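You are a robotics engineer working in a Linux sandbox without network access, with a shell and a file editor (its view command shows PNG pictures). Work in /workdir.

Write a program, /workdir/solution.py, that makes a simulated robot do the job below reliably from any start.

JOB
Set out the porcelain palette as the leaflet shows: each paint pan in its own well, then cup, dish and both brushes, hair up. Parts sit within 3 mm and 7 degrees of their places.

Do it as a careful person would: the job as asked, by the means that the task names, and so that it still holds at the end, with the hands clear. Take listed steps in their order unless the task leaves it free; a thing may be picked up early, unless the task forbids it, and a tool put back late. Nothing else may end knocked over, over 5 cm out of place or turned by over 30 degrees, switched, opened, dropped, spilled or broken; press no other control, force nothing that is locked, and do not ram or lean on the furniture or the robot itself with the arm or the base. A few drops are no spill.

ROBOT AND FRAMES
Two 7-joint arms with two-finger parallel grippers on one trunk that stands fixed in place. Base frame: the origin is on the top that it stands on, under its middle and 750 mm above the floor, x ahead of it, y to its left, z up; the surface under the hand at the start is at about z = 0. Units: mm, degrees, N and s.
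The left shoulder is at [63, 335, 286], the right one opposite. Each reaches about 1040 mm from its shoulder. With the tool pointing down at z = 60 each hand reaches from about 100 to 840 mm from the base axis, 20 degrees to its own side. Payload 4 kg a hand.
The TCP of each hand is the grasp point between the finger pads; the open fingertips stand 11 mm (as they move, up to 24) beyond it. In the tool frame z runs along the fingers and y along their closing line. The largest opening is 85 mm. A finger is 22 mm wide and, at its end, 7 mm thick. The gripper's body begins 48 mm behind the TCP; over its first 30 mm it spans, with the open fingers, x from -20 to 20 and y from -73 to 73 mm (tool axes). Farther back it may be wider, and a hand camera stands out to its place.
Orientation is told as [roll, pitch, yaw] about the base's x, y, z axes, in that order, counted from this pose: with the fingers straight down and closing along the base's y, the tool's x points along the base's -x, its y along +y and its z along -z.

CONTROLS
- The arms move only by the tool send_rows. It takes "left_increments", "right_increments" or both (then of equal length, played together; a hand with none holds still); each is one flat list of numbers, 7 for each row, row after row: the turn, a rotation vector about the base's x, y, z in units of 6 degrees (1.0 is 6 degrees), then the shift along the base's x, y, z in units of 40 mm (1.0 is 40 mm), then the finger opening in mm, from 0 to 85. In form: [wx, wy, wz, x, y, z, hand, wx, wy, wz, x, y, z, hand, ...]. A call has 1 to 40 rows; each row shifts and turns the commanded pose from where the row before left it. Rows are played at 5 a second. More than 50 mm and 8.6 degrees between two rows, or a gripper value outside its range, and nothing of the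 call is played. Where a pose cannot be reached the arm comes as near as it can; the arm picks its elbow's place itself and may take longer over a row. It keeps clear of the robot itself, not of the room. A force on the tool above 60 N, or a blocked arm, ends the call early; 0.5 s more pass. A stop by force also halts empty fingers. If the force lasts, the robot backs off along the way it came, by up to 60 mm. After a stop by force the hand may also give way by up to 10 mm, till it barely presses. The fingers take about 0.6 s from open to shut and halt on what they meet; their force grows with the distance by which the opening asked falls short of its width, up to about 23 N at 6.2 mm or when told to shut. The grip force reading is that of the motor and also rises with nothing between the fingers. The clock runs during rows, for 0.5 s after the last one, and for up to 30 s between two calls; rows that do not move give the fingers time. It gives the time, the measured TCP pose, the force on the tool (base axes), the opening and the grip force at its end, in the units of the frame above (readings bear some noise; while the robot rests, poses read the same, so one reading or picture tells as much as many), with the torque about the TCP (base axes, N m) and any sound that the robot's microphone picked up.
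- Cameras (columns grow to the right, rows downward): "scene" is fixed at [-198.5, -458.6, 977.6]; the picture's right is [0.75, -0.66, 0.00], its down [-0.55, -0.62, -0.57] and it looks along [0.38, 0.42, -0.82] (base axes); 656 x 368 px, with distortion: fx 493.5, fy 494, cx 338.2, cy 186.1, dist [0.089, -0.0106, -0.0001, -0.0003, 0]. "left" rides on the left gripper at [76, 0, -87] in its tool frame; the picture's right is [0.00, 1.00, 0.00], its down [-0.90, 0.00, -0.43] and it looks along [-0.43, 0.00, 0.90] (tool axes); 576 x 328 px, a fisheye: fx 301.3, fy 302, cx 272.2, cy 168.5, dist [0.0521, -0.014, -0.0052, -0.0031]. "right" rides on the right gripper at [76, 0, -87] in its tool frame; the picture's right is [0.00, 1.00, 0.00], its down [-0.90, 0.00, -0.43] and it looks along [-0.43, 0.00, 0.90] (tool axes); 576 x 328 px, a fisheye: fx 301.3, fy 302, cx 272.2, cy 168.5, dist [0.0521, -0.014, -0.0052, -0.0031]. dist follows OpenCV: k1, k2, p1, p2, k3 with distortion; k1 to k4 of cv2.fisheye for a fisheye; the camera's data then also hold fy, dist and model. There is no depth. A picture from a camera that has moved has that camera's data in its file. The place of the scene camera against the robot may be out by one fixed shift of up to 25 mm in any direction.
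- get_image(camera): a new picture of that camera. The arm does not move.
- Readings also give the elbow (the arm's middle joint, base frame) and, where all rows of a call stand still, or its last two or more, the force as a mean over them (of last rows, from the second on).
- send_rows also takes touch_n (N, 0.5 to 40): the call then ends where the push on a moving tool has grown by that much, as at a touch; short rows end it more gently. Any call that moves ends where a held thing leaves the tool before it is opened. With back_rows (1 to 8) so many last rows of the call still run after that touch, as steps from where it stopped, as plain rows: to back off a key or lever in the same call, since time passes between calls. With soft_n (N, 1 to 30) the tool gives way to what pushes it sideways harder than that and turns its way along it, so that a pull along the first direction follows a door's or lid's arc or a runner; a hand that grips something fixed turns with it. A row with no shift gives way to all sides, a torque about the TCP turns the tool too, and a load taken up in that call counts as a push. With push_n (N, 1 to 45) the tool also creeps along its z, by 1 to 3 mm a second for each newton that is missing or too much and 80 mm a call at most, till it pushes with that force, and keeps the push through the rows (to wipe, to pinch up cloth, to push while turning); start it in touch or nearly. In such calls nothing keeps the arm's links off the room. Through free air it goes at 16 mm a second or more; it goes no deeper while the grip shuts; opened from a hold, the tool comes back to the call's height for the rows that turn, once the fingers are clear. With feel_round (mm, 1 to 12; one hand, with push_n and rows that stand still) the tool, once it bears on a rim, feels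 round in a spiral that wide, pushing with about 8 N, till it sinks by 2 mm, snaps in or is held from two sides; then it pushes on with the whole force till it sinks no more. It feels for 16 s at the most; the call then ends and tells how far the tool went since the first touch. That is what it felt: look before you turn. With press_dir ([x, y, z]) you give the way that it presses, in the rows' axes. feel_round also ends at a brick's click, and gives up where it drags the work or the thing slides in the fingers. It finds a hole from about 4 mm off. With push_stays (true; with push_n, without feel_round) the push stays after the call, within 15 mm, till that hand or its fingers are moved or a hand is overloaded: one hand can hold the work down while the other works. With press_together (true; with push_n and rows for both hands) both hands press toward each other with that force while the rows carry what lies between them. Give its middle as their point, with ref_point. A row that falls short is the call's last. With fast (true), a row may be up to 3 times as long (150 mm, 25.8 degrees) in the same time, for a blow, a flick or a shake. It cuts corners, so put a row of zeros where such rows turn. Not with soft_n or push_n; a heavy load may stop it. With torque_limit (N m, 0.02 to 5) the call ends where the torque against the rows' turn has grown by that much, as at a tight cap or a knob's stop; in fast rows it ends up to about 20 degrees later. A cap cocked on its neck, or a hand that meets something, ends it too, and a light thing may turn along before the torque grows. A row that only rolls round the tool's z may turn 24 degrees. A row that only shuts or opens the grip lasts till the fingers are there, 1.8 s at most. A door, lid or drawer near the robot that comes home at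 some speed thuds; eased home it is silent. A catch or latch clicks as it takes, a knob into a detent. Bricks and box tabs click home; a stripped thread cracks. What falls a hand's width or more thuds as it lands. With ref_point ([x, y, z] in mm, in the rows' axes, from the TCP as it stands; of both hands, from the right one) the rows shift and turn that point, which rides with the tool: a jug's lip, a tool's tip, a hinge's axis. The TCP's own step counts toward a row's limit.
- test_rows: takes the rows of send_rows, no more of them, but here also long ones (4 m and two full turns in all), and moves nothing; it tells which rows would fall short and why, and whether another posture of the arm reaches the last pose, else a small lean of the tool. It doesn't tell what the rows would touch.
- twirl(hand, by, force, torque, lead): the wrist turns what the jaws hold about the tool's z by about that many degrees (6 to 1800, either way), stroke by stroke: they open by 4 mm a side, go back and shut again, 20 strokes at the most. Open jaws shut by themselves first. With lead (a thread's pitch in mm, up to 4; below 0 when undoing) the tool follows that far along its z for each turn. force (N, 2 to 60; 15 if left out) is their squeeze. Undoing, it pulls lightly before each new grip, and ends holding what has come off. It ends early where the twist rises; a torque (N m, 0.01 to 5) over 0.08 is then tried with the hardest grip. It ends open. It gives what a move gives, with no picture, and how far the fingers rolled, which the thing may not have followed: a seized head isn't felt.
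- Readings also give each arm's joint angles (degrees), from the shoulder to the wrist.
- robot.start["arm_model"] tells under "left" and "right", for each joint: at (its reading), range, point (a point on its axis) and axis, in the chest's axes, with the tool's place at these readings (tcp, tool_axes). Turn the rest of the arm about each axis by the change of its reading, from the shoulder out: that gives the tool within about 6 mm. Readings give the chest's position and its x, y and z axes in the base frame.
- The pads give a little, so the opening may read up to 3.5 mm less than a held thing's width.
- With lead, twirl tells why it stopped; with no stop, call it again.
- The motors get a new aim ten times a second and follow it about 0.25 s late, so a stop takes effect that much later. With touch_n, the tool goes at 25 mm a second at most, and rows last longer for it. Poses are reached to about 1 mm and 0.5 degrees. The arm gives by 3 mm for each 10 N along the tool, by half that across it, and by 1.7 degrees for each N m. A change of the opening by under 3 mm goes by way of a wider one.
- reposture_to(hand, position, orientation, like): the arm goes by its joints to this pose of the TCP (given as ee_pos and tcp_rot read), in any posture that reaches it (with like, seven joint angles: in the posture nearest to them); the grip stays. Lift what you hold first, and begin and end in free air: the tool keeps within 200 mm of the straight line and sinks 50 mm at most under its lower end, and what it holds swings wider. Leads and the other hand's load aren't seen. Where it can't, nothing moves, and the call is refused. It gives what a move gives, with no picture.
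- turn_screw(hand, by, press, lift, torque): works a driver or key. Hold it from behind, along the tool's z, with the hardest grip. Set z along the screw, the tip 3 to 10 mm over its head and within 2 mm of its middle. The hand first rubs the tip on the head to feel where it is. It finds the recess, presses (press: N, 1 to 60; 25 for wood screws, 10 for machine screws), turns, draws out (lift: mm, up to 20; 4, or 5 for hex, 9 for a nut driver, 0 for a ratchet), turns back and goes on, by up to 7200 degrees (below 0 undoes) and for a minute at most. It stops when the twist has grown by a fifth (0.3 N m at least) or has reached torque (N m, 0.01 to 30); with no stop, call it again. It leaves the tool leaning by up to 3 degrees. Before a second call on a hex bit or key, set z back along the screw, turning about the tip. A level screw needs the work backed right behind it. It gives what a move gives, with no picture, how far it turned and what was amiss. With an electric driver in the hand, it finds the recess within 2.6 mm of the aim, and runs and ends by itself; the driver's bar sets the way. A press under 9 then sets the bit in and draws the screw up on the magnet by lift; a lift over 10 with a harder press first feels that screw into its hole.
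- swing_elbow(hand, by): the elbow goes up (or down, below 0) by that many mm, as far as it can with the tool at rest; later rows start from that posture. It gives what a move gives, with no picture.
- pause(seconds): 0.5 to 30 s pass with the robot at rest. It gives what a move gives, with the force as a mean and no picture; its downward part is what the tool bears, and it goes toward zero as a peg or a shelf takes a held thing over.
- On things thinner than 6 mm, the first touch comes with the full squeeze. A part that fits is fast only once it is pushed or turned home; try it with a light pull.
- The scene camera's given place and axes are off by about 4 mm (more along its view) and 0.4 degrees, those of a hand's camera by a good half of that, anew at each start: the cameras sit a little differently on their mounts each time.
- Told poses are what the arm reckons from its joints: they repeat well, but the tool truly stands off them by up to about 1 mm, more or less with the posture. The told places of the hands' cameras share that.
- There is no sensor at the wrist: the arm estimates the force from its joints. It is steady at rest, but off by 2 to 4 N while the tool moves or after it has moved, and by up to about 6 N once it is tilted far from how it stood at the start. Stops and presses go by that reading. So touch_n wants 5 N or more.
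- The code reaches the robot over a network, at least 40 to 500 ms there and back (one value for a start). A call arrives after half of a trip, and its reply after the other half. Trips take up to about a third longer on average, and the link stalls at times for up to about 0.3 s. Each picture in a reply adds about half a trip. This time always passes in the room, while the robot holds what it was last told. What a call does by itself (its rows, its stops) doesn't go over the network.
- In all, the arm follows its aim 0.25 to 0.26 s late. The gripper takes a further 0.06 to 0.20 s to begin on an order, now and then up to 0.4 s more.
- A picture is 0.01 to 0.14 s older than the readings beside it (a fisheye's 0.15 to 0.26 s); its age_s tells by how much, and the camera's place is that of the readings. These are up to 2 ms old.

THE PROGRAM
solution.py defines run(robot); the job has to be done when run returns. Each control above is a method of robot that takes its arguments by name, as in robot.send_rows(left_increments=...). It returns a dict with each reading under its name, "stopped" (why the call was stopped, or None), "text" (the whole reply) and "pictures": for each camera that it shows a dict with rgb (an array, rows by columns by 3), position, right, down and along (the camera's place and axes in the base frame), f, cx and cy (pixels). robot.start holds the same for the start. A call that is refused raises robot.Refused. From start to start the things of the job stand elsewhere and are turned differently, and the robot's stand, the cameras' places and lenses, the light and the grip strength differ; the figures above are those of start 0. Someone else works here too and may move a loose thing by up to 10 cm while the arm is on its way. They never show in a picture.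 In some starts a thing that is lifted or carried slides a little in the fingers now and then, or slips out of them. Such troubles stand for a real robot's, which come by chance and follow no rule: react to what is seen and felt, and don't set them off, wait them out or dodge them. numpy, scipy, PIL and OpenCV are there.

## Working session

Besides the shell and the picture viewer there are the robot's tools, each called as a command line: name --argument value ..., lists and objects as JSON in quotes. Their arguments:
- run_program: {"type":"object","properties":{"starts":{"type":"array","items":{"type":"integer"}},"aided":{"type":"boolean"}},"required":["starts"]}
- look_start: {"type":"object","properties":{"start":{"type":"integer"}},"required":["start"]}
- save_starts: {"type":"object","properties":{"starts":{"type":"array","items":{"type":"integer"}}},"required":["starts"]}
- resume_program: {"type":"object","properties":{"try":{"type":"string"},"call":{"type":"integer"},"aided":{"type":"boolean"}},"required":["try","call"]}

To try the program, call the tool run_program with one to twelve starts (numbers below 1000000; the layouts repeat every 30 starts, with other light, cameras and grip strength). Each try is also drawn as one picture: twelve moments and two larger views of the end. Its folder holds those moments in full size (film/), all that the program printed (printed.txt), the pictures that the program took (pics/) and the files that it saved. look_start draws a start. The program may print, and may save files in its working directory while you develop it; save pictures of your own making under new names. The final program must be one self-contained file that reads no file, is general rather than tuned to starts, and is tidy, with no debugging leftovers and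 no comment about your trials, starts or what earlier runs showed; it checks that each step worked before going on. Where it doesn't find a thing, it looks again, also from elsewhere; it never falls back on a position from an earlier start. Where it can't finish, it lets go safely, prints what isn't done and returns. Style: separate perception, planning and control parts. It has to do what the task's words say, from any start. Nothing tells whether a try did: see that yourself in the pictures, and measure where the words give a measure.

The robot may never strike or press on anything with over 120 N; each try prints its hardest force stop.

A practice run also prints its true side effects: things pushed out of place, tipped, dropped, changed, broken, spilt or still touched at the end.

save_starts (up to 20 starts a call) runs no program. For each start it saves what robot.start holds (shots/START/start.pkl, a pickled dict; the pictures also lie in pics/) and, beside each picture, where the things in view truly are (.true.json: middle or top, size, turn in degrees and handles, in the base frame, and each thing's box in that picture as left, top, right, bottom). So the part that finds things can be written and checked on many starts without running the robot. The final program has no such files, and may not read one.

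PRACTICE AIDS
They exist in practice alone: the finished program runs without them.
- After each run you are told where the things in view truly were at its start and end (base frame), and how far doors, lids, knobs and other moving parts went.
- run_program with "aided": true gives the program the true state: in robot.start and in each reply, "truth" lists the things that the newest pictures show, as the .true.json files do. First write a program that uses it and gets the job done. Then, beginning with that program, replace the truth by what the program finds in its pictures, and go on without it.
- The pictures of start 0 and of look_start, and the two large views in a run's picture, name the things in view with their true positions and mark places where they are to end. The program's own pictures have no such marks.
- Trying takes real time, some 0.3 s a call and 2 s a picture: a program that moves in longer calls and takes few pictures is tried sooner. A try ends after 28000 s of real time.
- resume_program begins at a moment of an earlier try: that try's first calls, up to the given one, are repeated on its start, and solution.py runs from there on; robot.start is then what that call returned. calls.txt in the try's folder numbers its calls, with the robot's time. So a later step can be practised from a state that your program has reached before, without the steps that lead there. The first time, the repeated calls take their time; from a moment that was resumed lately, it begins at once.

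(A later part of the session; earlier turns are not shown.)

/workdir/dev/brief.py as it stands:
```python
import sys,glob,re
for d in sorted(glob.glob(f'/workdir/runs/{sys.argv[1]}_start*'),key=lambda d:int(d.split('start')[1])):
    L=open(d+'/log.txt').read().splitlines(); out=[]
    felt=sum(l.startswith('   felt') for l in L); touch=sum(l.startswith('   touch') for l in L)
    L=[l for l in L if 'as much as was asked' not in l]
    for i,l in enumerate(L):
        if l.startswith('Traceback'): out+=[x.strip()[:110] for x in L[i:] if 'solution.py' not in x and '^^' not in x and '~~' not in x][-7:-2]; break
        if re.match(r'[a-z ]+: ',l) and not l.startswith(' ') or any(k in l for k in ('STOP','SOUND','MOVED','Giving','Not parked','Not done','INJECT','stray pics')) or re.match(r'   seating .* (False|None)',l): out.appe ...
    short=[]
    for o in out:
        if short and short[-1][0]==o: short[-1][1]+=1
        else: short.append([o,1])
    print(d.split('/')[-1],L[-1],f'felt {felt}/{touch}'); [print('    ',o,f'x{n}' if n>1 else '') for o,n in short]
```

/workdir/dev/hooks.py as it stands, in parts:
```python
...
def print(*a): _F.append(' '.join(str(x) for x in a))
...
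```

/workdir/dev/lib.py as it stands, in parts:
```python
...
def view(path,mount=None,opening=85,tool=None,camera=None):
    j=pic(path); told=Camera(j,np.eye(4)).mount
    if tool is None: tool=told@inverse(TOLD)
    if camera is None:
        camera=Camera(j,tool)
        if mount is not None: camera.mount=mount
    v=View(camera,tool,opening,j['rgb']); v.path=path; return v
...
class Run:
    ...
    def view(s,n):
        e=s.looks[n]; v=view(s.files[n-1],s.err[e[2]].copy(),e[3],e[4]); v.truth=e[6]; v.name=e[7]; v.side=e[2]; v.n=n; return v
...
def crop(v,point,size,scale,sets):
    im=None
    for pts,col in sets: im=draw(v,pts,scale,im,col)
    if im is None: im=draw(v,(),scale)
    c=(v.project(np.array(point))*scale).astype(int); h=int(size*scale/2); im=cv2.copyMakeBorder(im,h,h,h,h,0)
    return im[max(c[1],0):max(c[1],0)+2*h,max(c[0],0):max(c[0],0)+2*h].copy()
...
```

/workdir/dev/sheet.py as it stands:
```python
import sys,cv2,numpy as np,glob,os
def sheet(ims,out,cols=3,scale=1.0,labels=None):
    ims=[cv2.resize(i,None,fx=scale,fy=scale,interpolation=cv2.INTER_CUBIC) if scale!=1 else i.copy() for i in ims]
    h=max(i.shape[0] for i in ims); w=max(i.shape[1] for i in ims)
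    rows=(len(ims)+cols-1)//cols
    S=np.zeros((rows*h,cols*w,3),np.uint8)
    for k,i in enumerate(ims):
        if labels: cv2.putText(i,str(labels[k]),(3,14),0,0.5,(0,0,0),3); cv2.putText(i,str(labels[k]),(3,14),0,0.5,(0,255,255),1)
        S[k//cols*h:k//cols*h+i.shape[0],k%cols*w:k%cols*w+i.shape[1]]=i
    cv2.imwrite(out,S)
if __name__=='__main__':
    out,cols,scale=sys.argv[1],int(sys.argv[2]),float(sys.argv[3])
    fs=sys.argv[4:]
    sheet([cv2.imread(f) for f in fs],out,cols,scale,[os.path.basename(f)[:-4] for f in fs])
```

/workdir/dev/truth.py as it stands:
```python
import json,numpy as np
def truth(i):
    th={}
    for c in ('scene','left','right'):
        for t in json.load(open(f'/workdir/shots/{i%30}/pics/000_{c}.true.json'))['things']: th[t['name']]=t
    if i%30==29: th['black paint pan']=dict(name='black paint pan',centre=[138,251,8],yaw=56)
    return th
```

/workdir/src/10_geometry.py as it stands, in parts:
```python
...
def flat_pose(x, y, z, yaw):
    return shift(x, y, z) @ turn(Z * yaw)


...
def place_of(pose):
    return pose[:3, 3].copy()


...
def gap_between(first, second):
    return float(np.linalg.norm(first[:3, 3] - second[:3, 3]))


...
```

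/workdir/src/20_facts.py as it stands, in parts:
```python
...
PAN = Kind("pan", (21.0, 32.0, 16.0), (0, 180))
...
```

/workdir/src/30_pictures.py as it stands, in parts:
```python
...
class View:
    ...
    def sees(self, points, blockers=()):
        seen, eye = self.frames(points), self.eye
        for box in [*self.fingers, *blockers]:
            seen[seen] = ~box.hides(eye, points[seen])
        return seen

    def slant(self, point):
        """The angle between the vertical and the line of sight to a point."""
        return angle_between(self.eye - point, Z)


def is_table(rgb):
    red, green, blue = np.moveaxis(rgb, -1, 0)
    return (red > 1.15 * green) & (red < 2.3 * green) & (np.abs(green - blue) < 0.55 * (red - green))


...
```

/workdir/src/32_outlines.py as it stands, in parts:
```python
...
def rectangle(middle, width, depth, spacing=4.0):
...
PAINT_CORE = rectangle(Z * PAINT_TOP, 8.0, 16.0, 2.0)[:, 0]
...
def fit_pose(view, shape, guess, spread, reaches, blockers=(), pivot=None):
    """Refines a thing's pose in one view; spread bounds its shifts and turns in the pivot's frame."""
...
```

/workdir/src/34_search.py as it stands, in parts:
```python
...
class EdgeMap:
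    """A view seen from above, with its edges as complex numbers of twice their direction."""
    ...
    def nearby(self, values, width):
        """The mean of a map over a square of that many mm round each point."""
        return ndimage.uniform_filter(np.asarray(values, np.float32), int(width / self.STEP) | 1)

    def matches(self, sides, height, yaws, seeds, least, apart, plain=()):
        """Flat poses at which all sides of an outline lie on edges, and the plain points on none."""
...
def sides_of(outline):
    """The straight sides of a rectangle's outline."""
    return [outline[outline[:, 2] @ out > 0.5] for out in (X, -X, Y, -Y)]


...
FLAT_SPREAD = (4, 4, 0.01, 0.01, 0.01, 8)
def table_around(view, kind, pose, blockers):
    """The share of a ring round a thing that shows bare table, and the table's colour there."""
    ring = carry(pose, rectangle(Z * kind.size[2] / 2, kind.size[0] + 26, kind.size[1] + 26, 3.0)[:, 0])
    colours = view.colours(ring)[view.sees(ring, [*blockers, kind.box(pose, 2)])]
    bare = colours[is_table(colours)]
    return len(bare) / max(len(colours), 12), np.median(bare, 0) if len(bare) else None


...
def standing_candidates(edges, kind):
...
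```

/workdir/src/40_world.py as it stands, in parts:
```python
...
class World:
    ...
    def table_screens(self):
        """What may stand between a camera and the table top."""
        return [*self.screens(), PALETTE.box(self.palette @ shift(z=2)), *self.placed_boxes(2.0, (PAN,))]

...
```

run_program --starts '[60,61,62,63,64,65,66,67,68,69,70,71]' --aided true

```text
start 60: the program ran to its end; ended at 731 s after 429 calls; force stops 0; side effects: none; picture: runs/014_start60/film.png
truly, at the start (base frame, mm): porcelain palette middle [374.0, -24.0, 23.0], turned 75.0 degrees; yellow paint pan middle [134.0, -196.0, 8.0], turned -58.0 degrees; orange paint pan middle [180.0, 78.0, 8.0], turned 158.0 degrees; red paint pan middle [224.0, -80.0, 8.0], turned 33.0 degrees; pink paint pan middle [434.0, 258.0, 8.0], turned 6.0 degrees; purple paint pan middle [272.0, 207.0, 8.0], turned -92.0 degrees; blue paint pan middle [357.0, -258.0, 8.0], turned -115.0 degrees; teal paint pan middle [396.0, 193.0, 8.0], turned 62.0 degrees; green paint pan middle [443.0, -467.0, 8.0], turned 114.0 degrees; ochre paint pan middle [224.0, -169.0, 8.0], turned 96.0 degrees; brown paint pan middle [439.0, -212.0, 8.0], turned 144.0 degrees; grey paint pan middle [449.0, 154.0, 8.0], turned 91.0 degrees; black paint pan middle [76.0, 241.0, 8.0], turned -14.0 degrees; water cup middle [431.0, 393.0, 25.0], turned 83.0 degrees; mixing dish middle [326.0, 269.0, 10.0], turned 39.0 degrees; red mop brush middle [360.0, -406.0, 20.0], turned -98.0 degrees
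truly, at the end (base frame, mm): porcelain palette middle [374.0, -24.0, 23.0], turned 75.0 degrees; yellow paint pan middle [356.0, -126.0, 17.0], turned -104.0 degrees; orange paint pan middle [366.0, -86.0, 17.0], turned 76.0 degrees; red paint pan middle [377.0, -47.0, 17.0], turned 75.0 degrees; pink paint pan middle [387.0, -7.0, 17.0], turned 75.0 degrees; purple paint pan middle [397.0, 33.0, 17.0], turned -105.0 degrees; blue paint pan middle [407.0, 73.0, 17.0], turned -104.0 degrees; teal paint pan middle [406.0, -139.0, 17.0], turned 76.0 degrees; green paint pan middle [416.0, -99.0, 17.0], turned 75.0 degrees; ochre paint pan middle [426.0, -59.0, 17.0], turned 76.0 degrees; brown paint pan middle [436.0, -20.0, 17.0], turned 76.0 degrees; grey paint pan middle [447.0, 20.0, 17.0], turned 75.0 degrees; black paint pan middle [457.0, 60.0, 17.0], turned -104.0 degrees; water cup middle [300.0, -101.0, 35.0], turned 84.0 degrees; mixing dish middle [320.0, -29.0, 20.0], turned 75.0 degrees; red mop brush middle [336.0, 41.0, 105.0], turned -121.0 degrees

start 61: the program ran to its end; ended at 648 s after 398 calls; force stops 0; side effects: none; picture: runs/014_start61/film.png
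truly, at the start (base frame, mm): porcelain palette middle [387.0, 159.0, 23.0], turned 88.0 degrees; yellow paint pan middle [347.0, -239.0, 8.0], turned -150.0 degrees; orange paint pan middle [251.0, 259.0, 8.0], turned -137.0 degrees; red paint pan middle [246.0, 120.0, 8.0], turned 25.0 degrees; pink paint pan middle [216.0, 422.0, 8.0], turned -36.0 degrees; purple paint pan middle [430.0, 578.0, 8.0], turned 10.0 degrees; blue paint pan middle [174.0, -28.0, 8.0], turned 172.0 degrees; teal paint pan middle [191.0, 204.0, 8.0], turned -159.0 degrees; green paint pan middle [220.0, -22.0, 8.0], turned -84.0 degrees; ochre paint pan middle [309.0, -112.0, 8.0], turned -120.0 degrees; brown paint pan middle [366.0, -84.0, 8.0], turned -125.0 degrees; grey paint pan middle [351.0, 460.0, 8.0], turned 5.0 degrees; black paint pan middle [472.0, 353.0, 8.0], turned 167.0 degrees; water cup middle [585.0, 497.0, 25.0], turned 74.0 degrees; mixing dish middle [374.0, 384.0, 10.0], turned 41.0 degrees; red mop brush middle [477.0, -236.0, 20.0], turned -81.0 degrees
truly, at the end (base frame, mm): porcelain palette middle [387.0, 159.0, 23.0], turned 88.0 degrees; yellow paint pan middle [393.0, 57.0, 17.0], turned -92.0 degrees; orange paint pan middle [394.0, 97.0, 17.0], turned -91.0 degrees; red paint pan middle [395.0, 139.0, 17.0], turned -91.0 degrees; pink paint pan middle [396.0, 179.0, 17.0], turned -91.0 degrees; purple paint pan middle [398.0, 220.0, 17.0], turned 88.0 degrees; blue paint pan middle [399.0, 262.0, 17.0], turned -92.0 degrees; teal paint pan middle [443.0, 55.0, 17.0], turned 89.0 degrees; green paint pan middle [444.0, 96.0, 17.0], turned -92.0 degrees; ochre paint pan middle [446.0, 137.0, 17.0], turned -92.0 degrees; brown paint pan middle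 [447.0, 178.0, 17.0], turned -92.0 degrees; grey paint pan middle [448.0, 219.0, 17.0], turned -92.0 degrees; black paint pan middle [449.0, 260.0, 17.0], turned 88.0 degrees; water cup middle [333.0, 68.0, 35.0], turned 72.0 degrees; mixing dish middle [335.0, 143.0, 20.0], turned -2.0 degrees; red mop brush middle [337.0, 217.0, 105.0], turned -89.0 degrees

start 62: the program ran to its end; ended at 1114 s after 582 calls; force stops 0; side effects: none; picture: runs/014_start62/film.png
truly, at the start (base frame, mm): porcelain palette middle [377.0, 69.0, 23.0], turned -89.0 degrees; yellow paint pan middle [329.0, -145.0, 8.0], turned 16.0 degrees; orange paint pan middle [437.0, 410.0, 8.0], turned 81.0 degrees; red paint pan middle [271.0, -122.0, 8.0], turned 19.0 degrees; pink paint pan middle [327.0, 264.0, 8.0], turned 25.0 degrees; purple paint pan middle [118.0, 191.0, 8.0], turned -104.0 degrees; blue paint pan middle [254.0, 107.0, 8.0], turned 4.0 degrees; teal paint pan middle [214.0, 184.0, 8.0], turned -34.0 degrees; green paint pan middle [126.0, -146.0, 8.0], turned 74.0 degrees; ochre paint pan middle [438.0, -169.0, 8.0], turned 20.0 degrees; brown paint pan middle [349.0, -447.0, 8.0], turned 74.0 degrees; grey paint pan middle [351.0, 416.0, 8.0], turned -33.0 degrees; black paint pan middle [193.0, 116.0, 8.0], turned -42.0 degrees; water cup middle [408.0, 250.0, 25.0], turned 112.0 degrees; mixing dish middle [426.0, 544.0, 10.0], turned 171.0 degrees; red mop brush middle [243.0, -321.0, 20.0], turned -80.0 degrees
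truly, at the end (base frame, mm): porcelain palette middle [377.0, 69.0, 23.0], turned -89.0 degrees; yellow paint pan middle [367.0, 171.0, 17.0], turned 91.0 degrees; orange paint pan middle [367.0, 130.0, 17.0], turned 91.0 degrees; red paint pan middle [368.0, 89.0, 17.0], turned 91.0 degrees; pink paint pan middle [369.0, 48.0, 17.0], turned -89.0 degrees; purple paint pan middle [369.0, 7.0, 17.0], turned -89.0 degrees; blue paint pan middle [369.0, -34.0, 17.0], turned -89.0 degrees; teal paint pan middle [316.0, 170.0, 17.0], turned -89.0 degrees; green paint pan middle [317.0, 129.0, 17.0], turned 90.0 degrees; ochre paint pan middle [317.0, 88.0, 17.0], turned 90.0 degrees; brown paint pan middle [349.0, -447.0, 8.0], turned 74.0 degrees; grey paint pan middle [318.0, 6.0, 17.0], turned -90.0 degrees; black paint pan middle [319.0, -34.0, 17.0], turned -89.0 degrees; water cup middle [427.0, 162.0, 35.0], turned 113.0 degrees; mixing dish middle [429.0, 87.0, 20.0], turned 91.0 degrees; red mop brush middle [429.0, 13.0, 105.0], turned -135.0 degrees

start 63: the program ran to its end; ended at 774 s after 421 calls; force stops 0; side effects: none; picture: runs/014_start63/film.png
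truly, at the start (base frame, mm): porcelain palette middle [388.0, 62.0, 23.0], turned -91.0 degrees; yellow paint pan middle [264.0, -421.0, 8.0], turned -7.0 degrees; orange paint pan middle [223.0, 62.0, 8.0], turned 54.0 degrees; red paint pan middle [302.0, -147.0, 8.0], turned 118.0 degrees; pink paint pan middle [252.0, 164.0, 8.0], turned -9.0 degrees; purple paint pan middle [138.0, 327.0, 8.0], turned -95.0 degrees; blue paint pan middle [384.0, -198.0, 8.0], turned 154.0 degrees; teal paint pan middle [227.0, -22.0, 8.0], turned -50.0 degrees; green paint pan middle [456.0, -293.0, 8.0], turned 105.0 degrees; ochre paint pan middle [464.0, -125.0, 8.0], turned 108.0 degrees; brown paint pan middle [182.0, -113.0, 8.0], turned -173.0 degrees; grey paint pan middle [412.0, 320.0, 8.0], turned -68.0 degrees; black paint pan middle [546.0, 248.0, 8.0], turned 31.0 degrees; water cup middle [450.0, 384.0, 25.0], turned -71.0 degrees; mixing dish middle [187.0, 217.0, 10.0], turned -108.0 degrees; red mop brush middle [262.0, -311.0, 20.0], turned -95.0 degrees
truly, at the end (base frame, mm): porcelain palette middle [388.0, 62.0, 23.0], turned -91.0 degrees; yellow paint pan middle [381.0, 164.0, 17.0], turned 89.0 degrees; orange paint pan middle [380.0, 123.0, 17.0], turned 88.0 degrees; red paint pan middle [379.0, 83.0, 17.0], turned 89.0 degrees; pink paint pan middle [379.0, 41.0, 17.0], turned -91.0 degrees; purple paint pan middle [377.0, 1.0, 17.0], turned -92.0 degrees; blue paint pan middle [377.0, -41.0, 17.0], turned 89.0 degrees; teal paint pan middle [331.0, 166.0, 17.0], turned -91.0 degrees; green paint pan middle [330.0, 124.0, 17.0], turned 88.0 degrees; ochre paint pan middle [329.0, 84.0, 17.0], turned 88.0 degrees; brown paint pan middle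 [328.0, 42.0, 17.0], turned -91.0 degrees; grey paint pan middle [327.0, 1.0, 17.0], turned -92.0 degrees; black paint pan middle [326.0, -40.0, 17.0], turned 89.0 degrees; water cup middle [442.0, 152.0, 35.0], turned -73.0 degrees; mixing dish middle [440.0, 79.0, 20.0], turned -91.0 degrees; red mop brush middle [440.0, 6.0, 105.0], turned -135.0 degrees

start 64: the program ran to its end; ended at 760 s after 471 calls; force stops 0; side effects: none; picture: runs/014_start64/film.png
truly, at the start (base frame, mm): porcelain palette middle [309.0, -25.0, 23.0], turned 21.0 degrees; yellow paint pan middle [443.0, -380.0, 8.0], turned 69.0 degrees; orange paint pan middle [242.0, 139.0, 8.0], turned -153.0 degrees; red paint pan middle [350.0, -203.0, 8.0], turned 177.0 degrees; pink paint pan middle [375.0, 218.0, 8.0], turned -82.0 degrees; purple paint pan middle [447.0, 283.0, 8.0], turned -176.0 degrees; blue paint pan middle [274.0, -262.0, 8.0], turned 60.0 degrees; teal paint pan middle [350.0, 362.0, 8.0], turned 46.0 degrees; green paint pan middle [505.0, -359.0, 8.0], turned 129.0 degrees; ochre paint pan middle [191.0, -226.0, 8.0], turned -45.0 degrees; brown paint pan middle [433.0, -225.0, 8.0], turned -124.0 degrees; grey paint pan middle [411.0, 167.0, 8.0], turned 67.0 degrees; black paint pan middle [298.0, 291.0, 8.0], turned 24.0 degrees; water cup middle [558.0, 301.0, 25.0], turned 15.0 degrees; mixing dish middle [306.0, 206.0, 10.0], turned 64.0 degrees; red mop brush middle [308.0, -386.0, 20.0], turned -98.0 degrees
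truly, at the end (base frame, mm): porcelain palette middle [309.0, -25.0, 23.0], turned 21.0 degrees; yellow paint pan middle [216.0, -69.0, 17.0], turned -160.0 degrees; orange paint pan middle [254.0, -55.0, 17.0], turned -159.0 degrees; red paint pan middle [292.0, -40.0, 17.0], turned -159.0 degrees; pink paint pan middle [331.0, -26.0, 17.0], turned -160.0 degrees; purple paint pan middle [369.0, -12.0, 17.0], turned -159.0 degrees; blue paint pan middle [407.0, 4.0, 17.0], turned 21.0 degrees; teal paint pan middle [234.0, -117.0, 17.0], turned 21.0 degrees; green paint pan middle [272.0, -103.0, 17.0], turned -160.0 degrees; ochre paint pan middle [310.0, -88.0, 17.0], turned 20.0 degrees; brown paint pan middle [349.0, -73.0, 17.0], turned -159.0 degrees; grey paint pan middle [387.0, -59.0, 17.0], turned 21.0 degrees; black paint pan middle [425.0, -45.0, 17.0], turned 21.0 degrees; water cup middle [205.0, -10.0, 35.0], turned 18.0 degrees; mixing dish middle [273.0, 16.0, 20.0], turned 21.0 degrees; red mop brush middle [342.0, 43.0, 105.0], turned -120.0 degrees

start 65: the program ran to its end; ended at 654 s after 402 calls; force stops 0; side effects: none; picture: runs/014_start65/film.png
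truly, at the start (base frame, mm): porcelain palette middle [370.0, -140.0, 23.0], turned -90.0 degrees; yellow paint pan middle [422.0, -337.0, 8.0], turned 107.0 degrees; orange paint pan middle [434.0, 206.0, 8.0], turned 144.0 degrees; red paint pan middle [541.0, -417.0, 8.0], turned -44.0 degrees; pink paint pan middle [146.0, -98.0, 8.0], turned -129.0 degrees; purple paint pan middle [493.0, 170.0, 8.0], turned -120.0 degrees; blue paint pan middle [490.0, -129.0, 8.0], turned -47.0 degrees; teal paint pan middle [370.0, 207.0, 8.0], turned 44.0 degrees; green paint pan middle [496.0, -247.0, 8.0], turned -172.0 degrees; ochre paint pan middle [172.0, -426.0, 8.0], turned 60.0 degrees; brown paint pan middle [219.0, -263.0, 8.0], turned -144.0 degrees; grey paint pan middle [447.0, 120.0, 8.0], turned 60.0 degrees; black paint pan middle [224.0, 281.0, 8.0], turned 55.0 degrees; water cup middle [136.0, 165.0, 25.0], turned 163.0 degrees; mixing dish middle [226.0, 40.0, 10.0], turned -45.0 degrees; red mop brush middle [331.0, -525.0, 20.0], turned -94.0 degrees
truly, at the end (base frame, mm): porcelain palette middle [370.0, -140.0, 23.0], turned -90.0 degrees; yellow paint pan middle [361.0, -37.0, 17.0], turned 90.0 degrees; orange paint pan middle [361.0, -78.0, 17.0], turned 90.0 degrees; red paint pan middle [361.0, -119.0, 17.0], turned 90.0 degrees; pink paint pan middle [361.0, -161.0, 17.0], turned -90.0 degrees; purple paint pan middle [361.0, -202.0, 17.0], turned -90.0 degrees; blue paint pan middle [361.0, -242.0, 17.0], turned -90.0 degrees; teal paint pan middle [310.0, -38.0, 17.0], turned 90.0 degrees; green paint pan middle [310.0, -78.0, 17.0], turned -90.0 degrees; ochre paint pan middle [310.0, -119.0, 17.0], turned 89.0 degrees; brown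 paint pan middle [310.0, -161.0, 17.0], turned -90.0 degrees; grey paint pan middle [310.0, -202.0, 17.0], turned 90.0 degrees; black paint pan middle [310.0, -243.0, 17.0], turned 90.0 degrees; water cup middle [421.0, -48.0, 35.0], turned 162.0 degrees; mixing dish middle [422.0, -122.0, 20.0], turned -90.0 degrees; red mop brush middle [421.0, -196.0, 105.0], turned -166.0 degrees

start 66: the program ran to its end; ended at 971 s after 532 calls; force stops 0; side effects: none; picture: runs/014_start66/film.png
truly, at the start (base frame, mm): porcelain palette middle [292.0, 150.0, 23.0], turned -79.0 degrees; yellow paint pan middle [119.0, 26.0, 8.0], turned 112.0 degrees; orange paint pan middle [441.0, 261.0, 8.0], turned 156.0 degrees; red paint pan middle [391.0, -118.0, 8.0], turned -60.0 degrees; pink paint pan middle [446.0, 109.0, 8.0], turned -39.0 degrees; purple paint pan middle [76.0, 418.0, 8.0], turned -13.0 degrees; blue paint pan middle [307.0, -352.0, 8.0], turned -81.0 degrees; teal paint pan middle [438.0, 511.0, 8.0], turned -37.0 degrees; green paint pan middle [432.0, -41.0, 8.0], turned 36.0 degrees; ochre paint pan middle [407.0, -202.0, 8.0], turned 154.0 degrees; brown paint pan middle [216.0, -98.0, 8.0], turned 48.0 degrees; grey paint pan middle [260.0, 386.0, 8.0], turned -78.0 degrees; black paint pan middle [265.0, 453.0, 8.0], turned -52.0 degrees; water cup middle [344.0, 380.0, 25.0], turned 33.0 degrees; mixing dish middle [317.0, 553.0, 10.0], turned 179.0 degrees; red mop brush middle [280.0, -221.0, 20.0], turned -63.0 degrees
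truly, at the end (base frame, mm): porcelain palette middle [292.0, 150.0, 23.0], turned -79.0 degrees; yellow paint pan middle [264.0, 249.0, 17.0], turned 101.0 degrees; orange paint pan middle [272.0, 209.0, 17.0], turned 101.0 degrees; red paint pan middle [280.0, 168.0, 17.0], turned -79.0 degrees; pink paint pan middle [287.0, 128.0, 17.0], turned -79.0 degrees; purple paint pan middle [295.0, 88.0, 17.0], turned 100.0 degrees; blue paint pan middle [303.0, 47.0, 17.0], turned -79.0 degrees; teal paint pan middle [214.0, 240.0, 17.0], turned -79.0 degrees; green paint pan middle [222.0, 199.0, 17.0], turned 101.0 degrees; ochre paint pan middle [230.0, 159.0, 17.0], turned 100.0 degrees; brown paint pan middle [237.0, 119.0, 17.0], turned 101.0 degrees; grey paint pan middle [245.0, 78.0, 17.0], turned -79.0 degrees; black paint pan middle [253.0, 38.0, 17.0], turned -79.0 degrees; water cup middle [325.0, 251.0, 35.0], turned 29.0 degrees; mixing dish middle [340.0, 177.0, 20.0], turned 101.0 degrees; red mop brush middle [353.0, 105.0, 105.0], turned -104.0 degrees

start 67: the program ran to its end; ended at 796 s after 430 calls; force stops 0; side effects: none; picture: runs/014_start67/film.png
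truly, at the start (base frame, mm): porcelain palette middle [381.0, 100.0, 23.0], turned -10.0 degrees; yellow paint pan middle [498.0, -49.0, 8.0], turned 171.0 degrees; orange paint pan middle [199.0, 477.0, 8.0], turned -158.0 degrees; red paint pan middle [240.0, -134.0, 8.0], turned -3.0 degrees; pink paint pan middle [201.0, -28.0, 8.0], turned -139.0 degrees; purple paint pan middle [408.0, 509.0, 8.0], turned -41.0 degrees; blue paint pan middle [419.0, -203.0, 8.0], turned 95.0 degrees; teal paint pan middle [401.0, 271.0, 8.0], turned -98.0 degrees; green paint pan middle [389.0, -70.0, 8.0], turned 43.0 degrees; ochre paint pan middle [319.0, -53.0, 8.0], turned -133.0 degrees; brown paint pan middle [446.0, -149.0, 8.0], turned -2.0 degrees; grey paint pan middle [557.0, 426.0, 8.0], turned 27.0 degrees; black paint pan middle [353.0, 301.0, 8.0], turned 21.0 degrees; water cup middle [209.0, 356.0, 25.0], turned 2.0 degrees; mixing dish middle [544.0, 334.0, 10.0], turned -173.0 degrees; red mop brush middle [298.0, -264.0, 20.0], turned -86.0 degrees
truly, at the end (base frame, mm): porcelain palette middle [381.0, 100.0, 23.0], turned -10.0 degrees; yellow paint pan middle [279.0, 109.0, 17.0], turned 170.0 degrees; orange paint pan middle [320.0, 102.0, 17.0], turned 170.0 degrees; red paint pan middle [360.0, 95.0, 17.0], turned -10.0 degrees; pink paint pan middle [400.0, 89.0, 17.0], turned 170.0 degrees; purple paint pan middle [440.0, 81.0, 17.0], turned -9.0 degrees; blue paint pan middle [481.0, 74.0, 17.0], turned 171.0 degrees; teal paint pan middle [270.0, 59.0, 17.0], turned 171.0 degrees; green paint pan middle [311.0, 52.0, 17.0], turned -10.0 degrees; ochre paint pan middle [351.0, 44.0, 17.0], turned 170.0 degrees; brown paint pan middle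 [392.0, 38.0, 17.0], turned -10.0 degrees; grey paint pan middle [432.0, 31.0, 17.0], turned -9.0 degrees; black paint pan middle [473.0, 24.0, 17.0], turned -10.0 degrees; water cup middle [299.0, 166.0, 35.0], turned 7.0 degrees; mixing dish middle [372.0, 154.0, 20.0], turned -100.0 degrees; red mop brush middle [445.0, 142.0, 105.0], turned -105.0 degrees

start 68: the program ran to its end; ended at 732 s after 422 calls; force stops 0; side effects: none; picture: runs/014_start68/film.png
truly, at the start (base frame, mm): porcelain palette middle [350.0, 2.0, 23.0], turned -80.0 degrees; yellow paint pan middle [125.0, -47.0, 8.0], turned -175.0 degrees; orange paint pan middle [251.0, 249.0, 8.0], turned 55.0 degrees; red paint pan middle [266.0, -199.0, 8.0], turned 0.0 degrees; pink paint pan middle [446.0, 206.0, 8.0], turned -160.0 degrees; purple paint pan middle [262.0, 303.0, 8.0], turned 39.0 degrees; blue paint pan middle [182.0, -125.0, 8.0], turned 65.0 degrees; teal paint pan middle [202.0, 59.0, 8.0], turned -8.0 degrees; green paint pan middle [177.0, -47.0, 8.0], turned 55.0 degrees; ochre paint pan middle [104.0, 29.0, 8.0], turned -69.0 degrees; brown paint pan middle [315.0, -200.0, 8.0], turned -170.0 degrees; grey paint pan middle [166.0, 136.0, 8.0], turned 8.0 degrees; black paint pan middle [111.0, 239.0, 8.0], turned 158.0 degrees; water cup middle [511.0, 347.0, 25.0], turned 58.0 degrees; mixing dish middle [262.0, 422.0, 10.0], turned 109.0 degrees; red mop brush middle [277.0, -353.0, 20.0], turned -84.0 degrees
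truly, at the end (base frame, mm): porcelain palette middle [350.0, 2.0, 23.0], turned -80.0 degrees; yellow paint pan middle [323.0, 101.0, 17.0], turned 100.0 degrees; orange paint pan middle [331.0, 61.0, 17.0], turned 100.0 degrees; red paint pan middle [338.0, 21.0, 17.0], turned 100.0 degrees; pink paint pan middle [345.0, -19.0, 17.0], turned -80.0 degrees; purple paint pan middle [352.0, -60.0, 17.0], turned -80.0 degrees; blue paint pan middle [359.0, -100.0, 17.0], turned 100.0 degrees; teal paint pan middle [273.0, 92.0, 17.0], turned -80.0 degrees; green paint pan middle [280.0, 52.0, 17.0], turned 100.0 degrees; ochre paint pan middle [287.0, 12.0, 17.0], turned -79.0 degrees; brown paint pan middle [294.0, -29.0, 17.0], turned -80.0 degrees; grey paint pan middle [302.0, -69.0, 17.0], turned -80.0 degrees; black paint pan middle [309.0, -110.0, 17.0], turned 100.0 degrees; water cup middle [385.0, 101.0, 35.0], turned 54.0 degrees; mixing dish middle [397.0, 28.0, 20.0], turned 10.0 degrees; red mop brush middle [410.0, -44.0, 105.0], turned -150.0 degrees

start 69: the program ran to its end; ended at 914 s after 484 calls; force stops 0; side effects: none; picture: runs/014_start69/film.png
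truly, at the start (base frame, mm): porcelain palette middle [331.0, 35.0, 23.0], turned -90.0 degrees; yellow paint pan middle [199.0, -358.0, 8.0], turned -9.0 degrees; orange paint pan middle [322.0, 451.0, 8.0], turned 55.0 degrees; red paint pan middle [348.0, -161.0, 8.0], turned 146.0 degrees; pink paint pan middle [247.0, 252.0, 8.0], turned 126.0 degrees; purple paint pan middle [185.0, 458.0, 8.0], turned 68.0 degrees; blue paint pan middle [109.0, -2.0, 8.0], turned 84.0 degrees; teal paint pan middle [266.0, 310.0, 8.0], turned 145.0 degrees; green paint pan middle [223.0, -126.0, 8.0], turned 81.0 degrees; ochre paint pan middle [140.0, -56.0, 8.0], turned -132.0 degrees; brown paint pan middle [364.0, -222.0, 8.0], turned -55.0 degrees; grey paint pan middle [431.0, 273.0, 8.0], turned -162.0 degrees; black paint pan middle [453.0, 126.0, 8.0], turned 88.0 degrees; water cup middle [365.0, 306.0, 25.0], turned 32.0 degrees; mixing dish middle [180.0, 71.0, 10.0], turned -68.0 degrees; red mop brush middle [348.0, -357.0, 20.0], turned -102.0 degrees
truly, at the end (base frame, mm): porcelain palette middle [331.0, 35.0, 23.0], turned -90.0 degrees; yellow paint pan middle [323.0, 137.0, 17.0], turned 89.0 degrees; orange paint pan middle [323.0, 96.0, 17.0], turned 89.0 degrees; red paint pan middle [322.0, 55.0, 17.0], turned 90.0 degrees; pink paint pan middle [323.0, 14.0, 17.0], turned 90.0 degrees; purple paint pan middle [322.0, -27.0, 17.0], turned -90.0 degrees; blue paint pan middle [322.0, -68.0, 17.0], turned 89.0 degrees; teal paint pan middle [272.0, 138.0, 17.0], turned 89.0 degrees; green paint pan middle [271.0, 97.0, 17.0], turned 89.0 degrees; ochre paint pan middle [272.0, 56.0, 17.0], turned -91.0 degrees; brown paint pan middle [272.0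, 14.0, 17.0], turned -90.0 degrees; grey paint pan middle [271.0, -26.0, 17.0], turned -91.0 degrees; black paint pan middle [271.0, -68.0, 17.0], turned 90.0 degrees; water cup middle [383.0, 127.0, 35.0], turned 35.0 degrees; mixing dish middle [383.0, 53.0, 20.0], turned -91.0 degrees; red mop brush middle [382.0, -19.0, 105.0], turned -149.0 degrees

start 70: the program ran to its end; ended at 841 s after 532 calls; force stops 0; side effects: none; picture: runs/014_start70/film.png
truly, at the start (base frame, mm): porcelain palette middle [381.0, 136.0, 23.0], turned -175.0 degrees; yellow paint pan middle [381.0, -72.0, 8.0], turned 73.0 degrees; orange paint pan middle [171.0, 269.0, 8.0], turned 138.0 degrees; red paint pan middle [445.0, 4.0, 8.0], turned 108.0 degrees; pink paint pan middle [202.0, 170.0, 8.0], turned 118.0 degrees; purple paint pan middle [192.0, 218.0, 8.0], turned 82.0 degrees; blue paint pan middle [483.0, -134.0, 8.0], turned -125.0 degrees; teal paint pan middle [266.0, 467.0, 8.0], turned 111.0 degrees; green paint pan middle [273.0, -178.0, 8.0], turned 89.0 degrees; ochre paint pan middle [281.0, -114.0, 8.0], turned -71.0 degrees; brown paint pan middle [387.0, -18.0, 8.0], turned -26.0 degrees; grey paint pan middle [408.0, 349.0, 8.0], turned 55.0 degrees; black paint pan middle [391.0, 455.0, 8.0], turned 108.0 degrees; water cup middle [440.0, 524.0, 25.0], turned -56.0 degrees; mixing dish middle [476.0, 337.0, 10.0], turned 175.0 degrees; red mop brush middle [487.0, -294.0, 20.0], turned -70.0 degrees
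truly, at the end (base frame, mm): porcelain palette middle [381.0, 136.0, 23.0], turned -175.0 degrees; yellow paint pan middle [482.0, 152.0, 17.0], turned 5.0 degrees; orange paint pan middle [442.0, 149.0, 17.0], turned -175.0 degrees; red paint pan middle [401.0, 145.0, 17.0], turned -175.0 degrees; pink paint pan middle [360.0, 142.0, 17.0], turned -175.0 degrees; purple paint pan middle [319.0, 139.0, 17.0], turned 4.0 degrees; blue paint pan middle [278.0, 135.0, 17.0], turned -175.0 degrees; teal paint pan middle [478.0, 203.0, 17.0], turned -175.0 degrees; green paint pan middle [437.0, 200.0, 17.0], turned 5.0 degrees; ochre paint pan middle [397.0, 197.0, 17.0], turned 5.0 degrees; brown paint pan middle [355.0, 193.0, 17.0], turned 5.0 degrees; grey paint pan middle [315.0, 190.0, 17.0], turned 5.0 degrees; black paint pan middle [274.0, 186.0, 17.0], turned 5.0 degrees; water cup middle [478.0, 92.0, 35.0], turned -51.0 degrees; mixing dish middle [404.0, 86.0, 20.0], turned -175.0 degrees; red mop brush middle [330.0, 79.0, 105.0], turned -105.0 degrees

start 71: the program ran to its end; ended at 690 s after 388 calls; force stops 0; side effects: none; picture: runs/014_start71/film.png
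truly, at the start (base frame, mm): porcelain palette middle [319.0, 38.0, 23.0], turned 174.0 degrees; yellow paint pan middle [327.0, -195.0, 8.0], turned 96.0 degrees; orange paint pan middle [375.0, 213.0, 8.0], turned -92.0 degrees; red paint pan middle [117.0, -137.0, 8.0], turned 126.0 degrees; pink paint pan middle [216.0, 308.0, 8.0], turned -88.0 degrees; purple paint pan middle [572.0, 349.0, 8.0], turned 144.0 degrees; blue paint pan middle [275.0, -150.0, 8.0], turned 24.0 degrees; teal paint pan middle [393.0, 286.0, 8.0], turned 77.0 degrees; green paint pan middle [203.0, -110.0, 8.0], turned -63.0 degrees; ochre paint pan middle [532.0, -170.0, 8.0], turned 7.0 degrees; brown paint pan middle [458.0, -194.0, 8.0], turned 158.0 degrees; grey paint pan middle [301.0, 359.0, 8.0], turned 6.0 degrees; black paint pan middle [480.0, 292.0, 8.0], turned -150.0 degrees; water cup middle [407.0, 498.0, 25.0], turned 82.0 degrees; mixing dish middle [157.0, 206.0, 10.0], turned 124.0 degrees; red mop brush middle [419.0, -334.0, 20.0], turned -99.0 degrees
truly, at the end (base frame, mm): porcelain palette middle [319.0, 38.0, 23.0], turned 174.0 degrees; yellow paint pan middle [422.0, 36.0, 17.0], turned -6.0 degrees; orange paint pan middle [381.0, 41.0, 17.0], turned -6.0 degrees; red paint pan middle [340.0, 45.0, 17.0], turned 174.0 degrees; pink paint pan middle [299.0, 49.0, 17.0], turned -6.0 degrees; purple paint pan middle [259.0, 53.0, 17.0], turned -6.0 degrees; blue paint pan middle [217.0, 57.0, 17.0], turned -6.0 degrees; teal paint pan middle [427.0, 87.0, 17.0], turned -6.0 degrees; green paint pan middle [386.0, 92.0, 17.0], turned -6.0 degrees; ochre paint pan middle [345.0, 95.0, 17.0], turned -6.0 degrees; brown paint pan middle [305.0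, 100.0, 17.0], turned 175.0 degrees; grey paint pan middle [263.0, 103.0, 17.0], turned -6.0 degrees; black paint pan middle [223.0, 108.0, 17.0], turned 174.0 degrees; water cup middle [405.0, -23.0, 35.0], turned 76.0 degrees; mixing dish middle [332.0, -15.0, 20.0], turned 84.0 degrees; red mop brush middle [256.0, -10.0, 105.0], turned -120.0 degrees
```

```bash
cd /workdir && python3 dev/brief.py 014 | sed 's/array//g; s/  */ /g' | cut -c1-160
```

```text
014_start60 END 731.2 16 cpu 49 felt 0/16
 green pan: the fingers closed to 0.0 mm 
 MOVED pic 48 green paint pan [443.0, -467.0, 8.0] 114.0 -> [385.0, -510.0, 8.0] 110.0 0 
 stray pics [48, 49, 50] (([ 382.97, -509.8 , 14.96]), 32) share 0.32 true ([385.0, -510.0, 8.0], 0) 
 MOVED pic 51 green paint pan [385.0, -510.0, 8.0] 110.0 -> [363.0, -223.0, 8.0] 166.0 0 
014_start61 END 648.2 16 cpu 45 felt 0/16
014_start62 END 1113.8 15 cpu 71 felt 0/15
 seating grey pan False pic 116 24 40 [-0.17 4.93 0.41 -0.05 0.03 -0.13] 
 seating grey pan False pic 124 20 40 [-0.32 4.93 0.24 -0.02 -0.01 -0.17] 
 seating pink pan None pic 136 21 21 [ 0.26 0.79 0.52 -0. 0.01 0.17] 
 seating grey pan False pic 136 26 40 [ 1.44 4.92 0.49 -0.02 0.02 1.08] 
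 Not done: brown pan 
014_start63 END 773.8 16 cpu 48 felt 0/16
 seating grey pan False pic 68 23 40 [-0.7 5.04 0.3 -0.02 0.02 -0.91] 
 seating grey pan False pic 76 26 40 [-0.89 5.07 0.6 -0.05 -0.01 -0.88] 
 seating grey pan False pic 84 21 40 [-0.34 4.79 0.27 -0.03 0. 0.22] 
 seating grey pan False pic 96 20 40 [-0.75 5.05 0.32 -0.04 0. 0.61] 
014_start64 END 760.0 16 cpu 51 felt 0/16
 teal pan: the fingers closed to 0.0 mm 
 MOVED pic 44 teal paint pan [350.0, 362.0, 8.0] 46.0 -> [382.0, 306.0, 8.0] 45.0 0 
 stray pics [44, 45, 46] (([382.48, 306.28, 8.35]), 3) share 0.54 true ([382.0, 306.0, 8.0], 0) 
 STOP right 576.7 stopped in row 9 (right hand): the held thing left the tool; the commanded pose is now the measured one [284.2 71.7 91.9 33.8 0.1] 0.0 
 dish: it slipped from the fingers 
 seating cup False pic 86 24 84 [-0.89 -1.26 0.1 0.02 -0.02 0. ] 
 seating yellow pan False pic 98 20 40 [ 0.96 2. -0.22 -0.01 0.03 0.05] 
 seating orange pan False pic 98 26 29 [ 0.77 6.28 -0.25 -0.02 0.02 0.05] 
 seating red pan None pic 98 14 14 [-0.32 0.75 -0.03 0.01 0.02 0.06] 
 seating pink pan False pic 98 18 30 [ 0.45 5.54 -0.38 -0.02 0.01 -0.57] 
 seating purple pan None pic 98 18 21 [ 4.45 0.01 -0.31 0. 0.03 -0.23] 
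 seating teal pan None pic 98 3 3 [ 0.32 1.12 -0.36 -0.01 0.03 -0.41] 
 seating ochre pan None pic 98 20 20 [-0.15 0.65 -0.32 -0. 0.02 -0.46] 
 seating brown pan None pic 98 17 17 [-0.53 1.08 -0.3 -0. 0.02 0.2 ] 
 seating cup False pic 98 24 84 [ 0.14 -0.03 -0.3 -0.01 -0.01 0. ] 
014_start65 END 654.1 16 cpu 45 felt 0/16
 seating grey pan False pic 75 20 40 [-0.43 -4.57 -0.51 0. -0.04 -0.36] 
 seating black brush None pic 92 16 16 [ 0.16 0.06 -0.49 -1.34 0.82 -0. ] 
014_start66 END 970.7 16 cpu 55 felt 1/16
 teal pan: the fingers closed to 0.0 mm 
 MOVED pic 47 teal paint pan [438.0, 511.0, 8.0] -37.0 -> [535.0, 533.0, 8.0] -32.0 0 
 stray pics [47, 48, 49] False share 0.0 true ([535.0, 533.0, 8.0], 0) 
 seating grey pan False pic 81 19 40 [ 0.47 -5.55 0.14 0.01 0.05 -0.32] 
 seating cup False pic 81 18 84 [-1.81 -0.67 0.27 0.02 0.04 0. ] 
 seating grey pan False pic 92 19 38 [ 0.6 -5.46 0.33 0.01 0.05 0.62] 
 seating grey pan False pic 95 30 40 [-2.21 -0.21 -0.07 0.02 0.02 0.09] 
 seating cup False pic 92 23 84 [-1.67 -0.94 0.46 0.02 0.03 0. ] 
 seating yellow pan False pic 107 20 36 [ 1.34 2.49 -0.72 0.03 0.02 -1.34] 
 seating orange pan False pic 107 18 32 [ 0.45 6.11 -0.47 0.01 0.03 -0.18] 
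 seating red pan None pic 107 11 13 [-0.44 1.59 -0.45 0.04 0.03 0.25] 
 seating purple pan None pic 107 20 21 [ 5.44 1.22 -1.31 0.03 0.01 -0.44] 
 seating teal pan None pic 107 4 8 [ 0.59 1.14 -0.79 0.03 0.03 -0.59] 
 seating green pan False pic 107 24 24 [-0.67 2.17 -0.66 0.04 0.01 0.83] 
 seating brown pan None pic 107 17 18 [ 5.11 1.37 -0.73 0.03 0.04 -0.42] 
 seating grey pan False pic 107 20 40 [ 1.38 -5.4 -1.27 0.04 0. 0.24] 
 seating cup False pic 107 27 84 [-1.39 1.01 -0.82 0.02 -0.01 0. ] 
 seating dish False pic 107 57 92 [ 1.6 1.91 -0.43 0.07 0. -0.48] 
014_start67 END 796.0 16 cpu 48 felt 0/16
 pink pan: the fingers closed to 0.0 mm 
 MOVED pic 33 pink paint pan [201.0, -28.0, 8.0] -139.0 -> [192.0, -101.0, 8.0] -132.0 0 
 stray pics [33, 34, 35] False share 0.03 true ([192.0, -101.0, 8.0], 0) 
 seating black brush False pic 93 38 54 [ 1.93 1.35 0.09 0.9 -1.2 -0. ] 
014_start68 END 731.5 16 cpu 45 felt 0/16
 seating teal pan False pic 81 20 40 [ 1.73 1.38 0.88 -0.05 0.03 -0.36] 
014_start69 END 913.5 16 cpu 49 felt 1/17
 purple pan: it doesn't go into its seat 
 brown pan: the fingers closed to 0.0 mm 
 MOVED pic 63 brown paint pan [364.0, -222.0, 8.0] -55.0 -> [301.0, -167.0, 8.0] -45.0 0 
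 stray pics [63, 64, 65] False share 0.07 true ([301.0, -167.0, 8.0], 0) 
 seating grey pan False pic 85 23 40 [-0.07 -5. -0.11 -0.04 0.02 0.07] 
 seating cup False pic 85 22 84 [-1.04 -0.36 -0.17 -0.02 0. 0. ] 
 seating black brush None pic 105 0 0 [ 0. 0.01 0.36 -0.02 0.01 0. ] 
014_start70 END 841.4 16 cpu 55 felt 0/16
 orange pan: the fingers closed to 0.0 mm 
 MOVED pic 25 orange paint pan [171.0, 269.0, 8.0] 138.0 -> [123.0, 209.0, 8.0] 138.0 0 
 stray pics [25, 26, 27] False share 0.01 true ([123.0, 209.0, 8.0], 0) 
 orange pan: it isn't where it was seen 
 seating pink pan False pic 75 21 40 [-5.85 5.41 -0.6 -0.04 0.02 0.03] 
 seating ochre pan False pic 75 23 40 [-1.42 1.73 -0.52 -0.01 0.05 -0.01] 
 seating grey pan False pic 75 17 27 [-6.6 -5.05 -0.57 -0.02 0.02 1.24] 
 seating yellow pan False pic 89 16 26 [-2.89 1.95 -0.41 0. 0.03 0.18] 
 seating pink pan False pic 89 22 27 [-5.92 5.38 -0.53 -0.02 0.02 0.67] 
 seating blue pan False pic 89 25 40 [-2.57 0.34 -0.55 0.01 0.05 0.16] 
 seating grey pan False pic 89 19 27 [-6.76 -4.96 -0.5 0.01 0.01 1.32] 
 seating pink pan False pic 106 22 27 [-5.92 5.49 -0.28 -0.02 0.01 0.26] 
 seating grey pan False pic 106 17 27 [-6.53 -4.78 -0.25 -0. 0.01 1.36] 
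 seating pink pan False pic 121 21 26 [-5.88 5.58 -0.49 -0.04 0.03 0.21] 
 seating blue pan False pic 121 28 40 [-2.47 0.59 -0.52 -0. 0.06 -0.85] 
 seating blue pan None pic 126 18 20 [-0.38 1.86 0.62 -0.06 0.01 -0.32] 
 seating grey pan False pic 121 16 27 [-6.75 -5.1 -0.46 -0.02 0.03 0.78] 
014_start71 END 690.3 16 cpu 46 felt 1/16
```

```bash
cd /workdir && cat > dev/t_x.py <<'E'
from lib import *
r=Run('014_start62'); W=World(*r.room); print(r.room[0]); pose=flat_pose(349,-447,0,74); ims=[]
for n in r.looks:
    v=r.view(n)
    if v.sees(np.array([[349,-447,15.]]),W.table_screens())[0] and v.slant(place_of(pose))<50:
        E=EdgeMap(v,W.table); i=np.unravel_index(np.linalg.norm(E.grid[...,:2]-(349,-447),axis=2).argmin(),E.grid.shape[:2])
        c=[round(s,2) for s,p in standing_candidates(E,PAN) if gap_between(p,pose)<10]
        sides = sides_of(rectangle(0 * Z, 20.0, 31.0, 5.0)); near=np.linalg.norm(E.grid[...,:2]-(349,-447),axis=2)<10
        m=[round(s,2) for s,p in E.matches(sides,15.0,range(0,180,10),near,0.0,17,PAINT_CORE[::3])]
        f=fit_pose(v,pan_shape,pose,FLAT_SPREAD,(4,3,2))
        print(n,round(gap_between(v.pose,pose)),round(v.slant(place_of(pose))),c,m,'usable',E.usable[i],round(E.nearby(is_table(E.rgb),90)[i],2),round(E.nearby(E.strength,5)[i]),round(E.nearby(np.abs(E.field),36)[i],2),f.agreeing,f.in_view,table_around(v,PAN,pose,[]))
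        ims.append(crop(v,(349,-447,8),100,2,[]))
ims=ims[:12]; ims+=[ims[0]*0]*(-len(ims)%6)
cv2.imwrite('view/a.png',np.vstack([np.hstack(ims[i:i+6]) for i in range(0,len(ims),6)]))
E
python3 dev/t_x.py
```

```text
(array([   0., -542.]), array([718., 652.]))
6 437 17 [0.45] [0.45] usable True 0.98 2 0.48 33 53 (1.0, array([128.24,  78.  ,  64.07], dtype=float32))
7 494 32 [] [0.38] usable True 0.96 1 0.4 38 61 (1.0, array([155.61,  97.03,  79.63], dtype=float32))
9 580 44 [0.48] [0.48] usable True 0.95 1 0.47 26 53 (1.0, array([118.98,  66.6 ,  52.57], dtype=float32))
20 327 23 [0.47] [0.47] usable True 0.97 1 0.51 32 53 (1.0, array([141.27,  84.77,  68.39], dtype=float32))
21 326 21 [] [0.39] usable True 0.98 2 0.5 24 48 (1.0, array([177.09, 122.34, 102.37], dtype=float32))
78 327 23 [0.47] [0.47] usable True 0.97 1 0.49 28 53 (1.0, array([146.95,  89.33,  72.17], dtype=float32))
79 324 22 [0.52] [0.52] usable True 0.98 1 0.47 29 48 (1.0, array([174.58, 119.22,  99.04], dtype=float32))
128 303 39 [0.73] [0.73] usable True 0.96 1 0.5 42 53 (1.0, array([138.56,  78.4 ,  61.83], dtype=float32))
132 316 41 [0.77] [0.77] usable True 0.96 1 0.51 51 54 (1.0, array([159.95,  85.56,  67.11], dtype=float32))
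```

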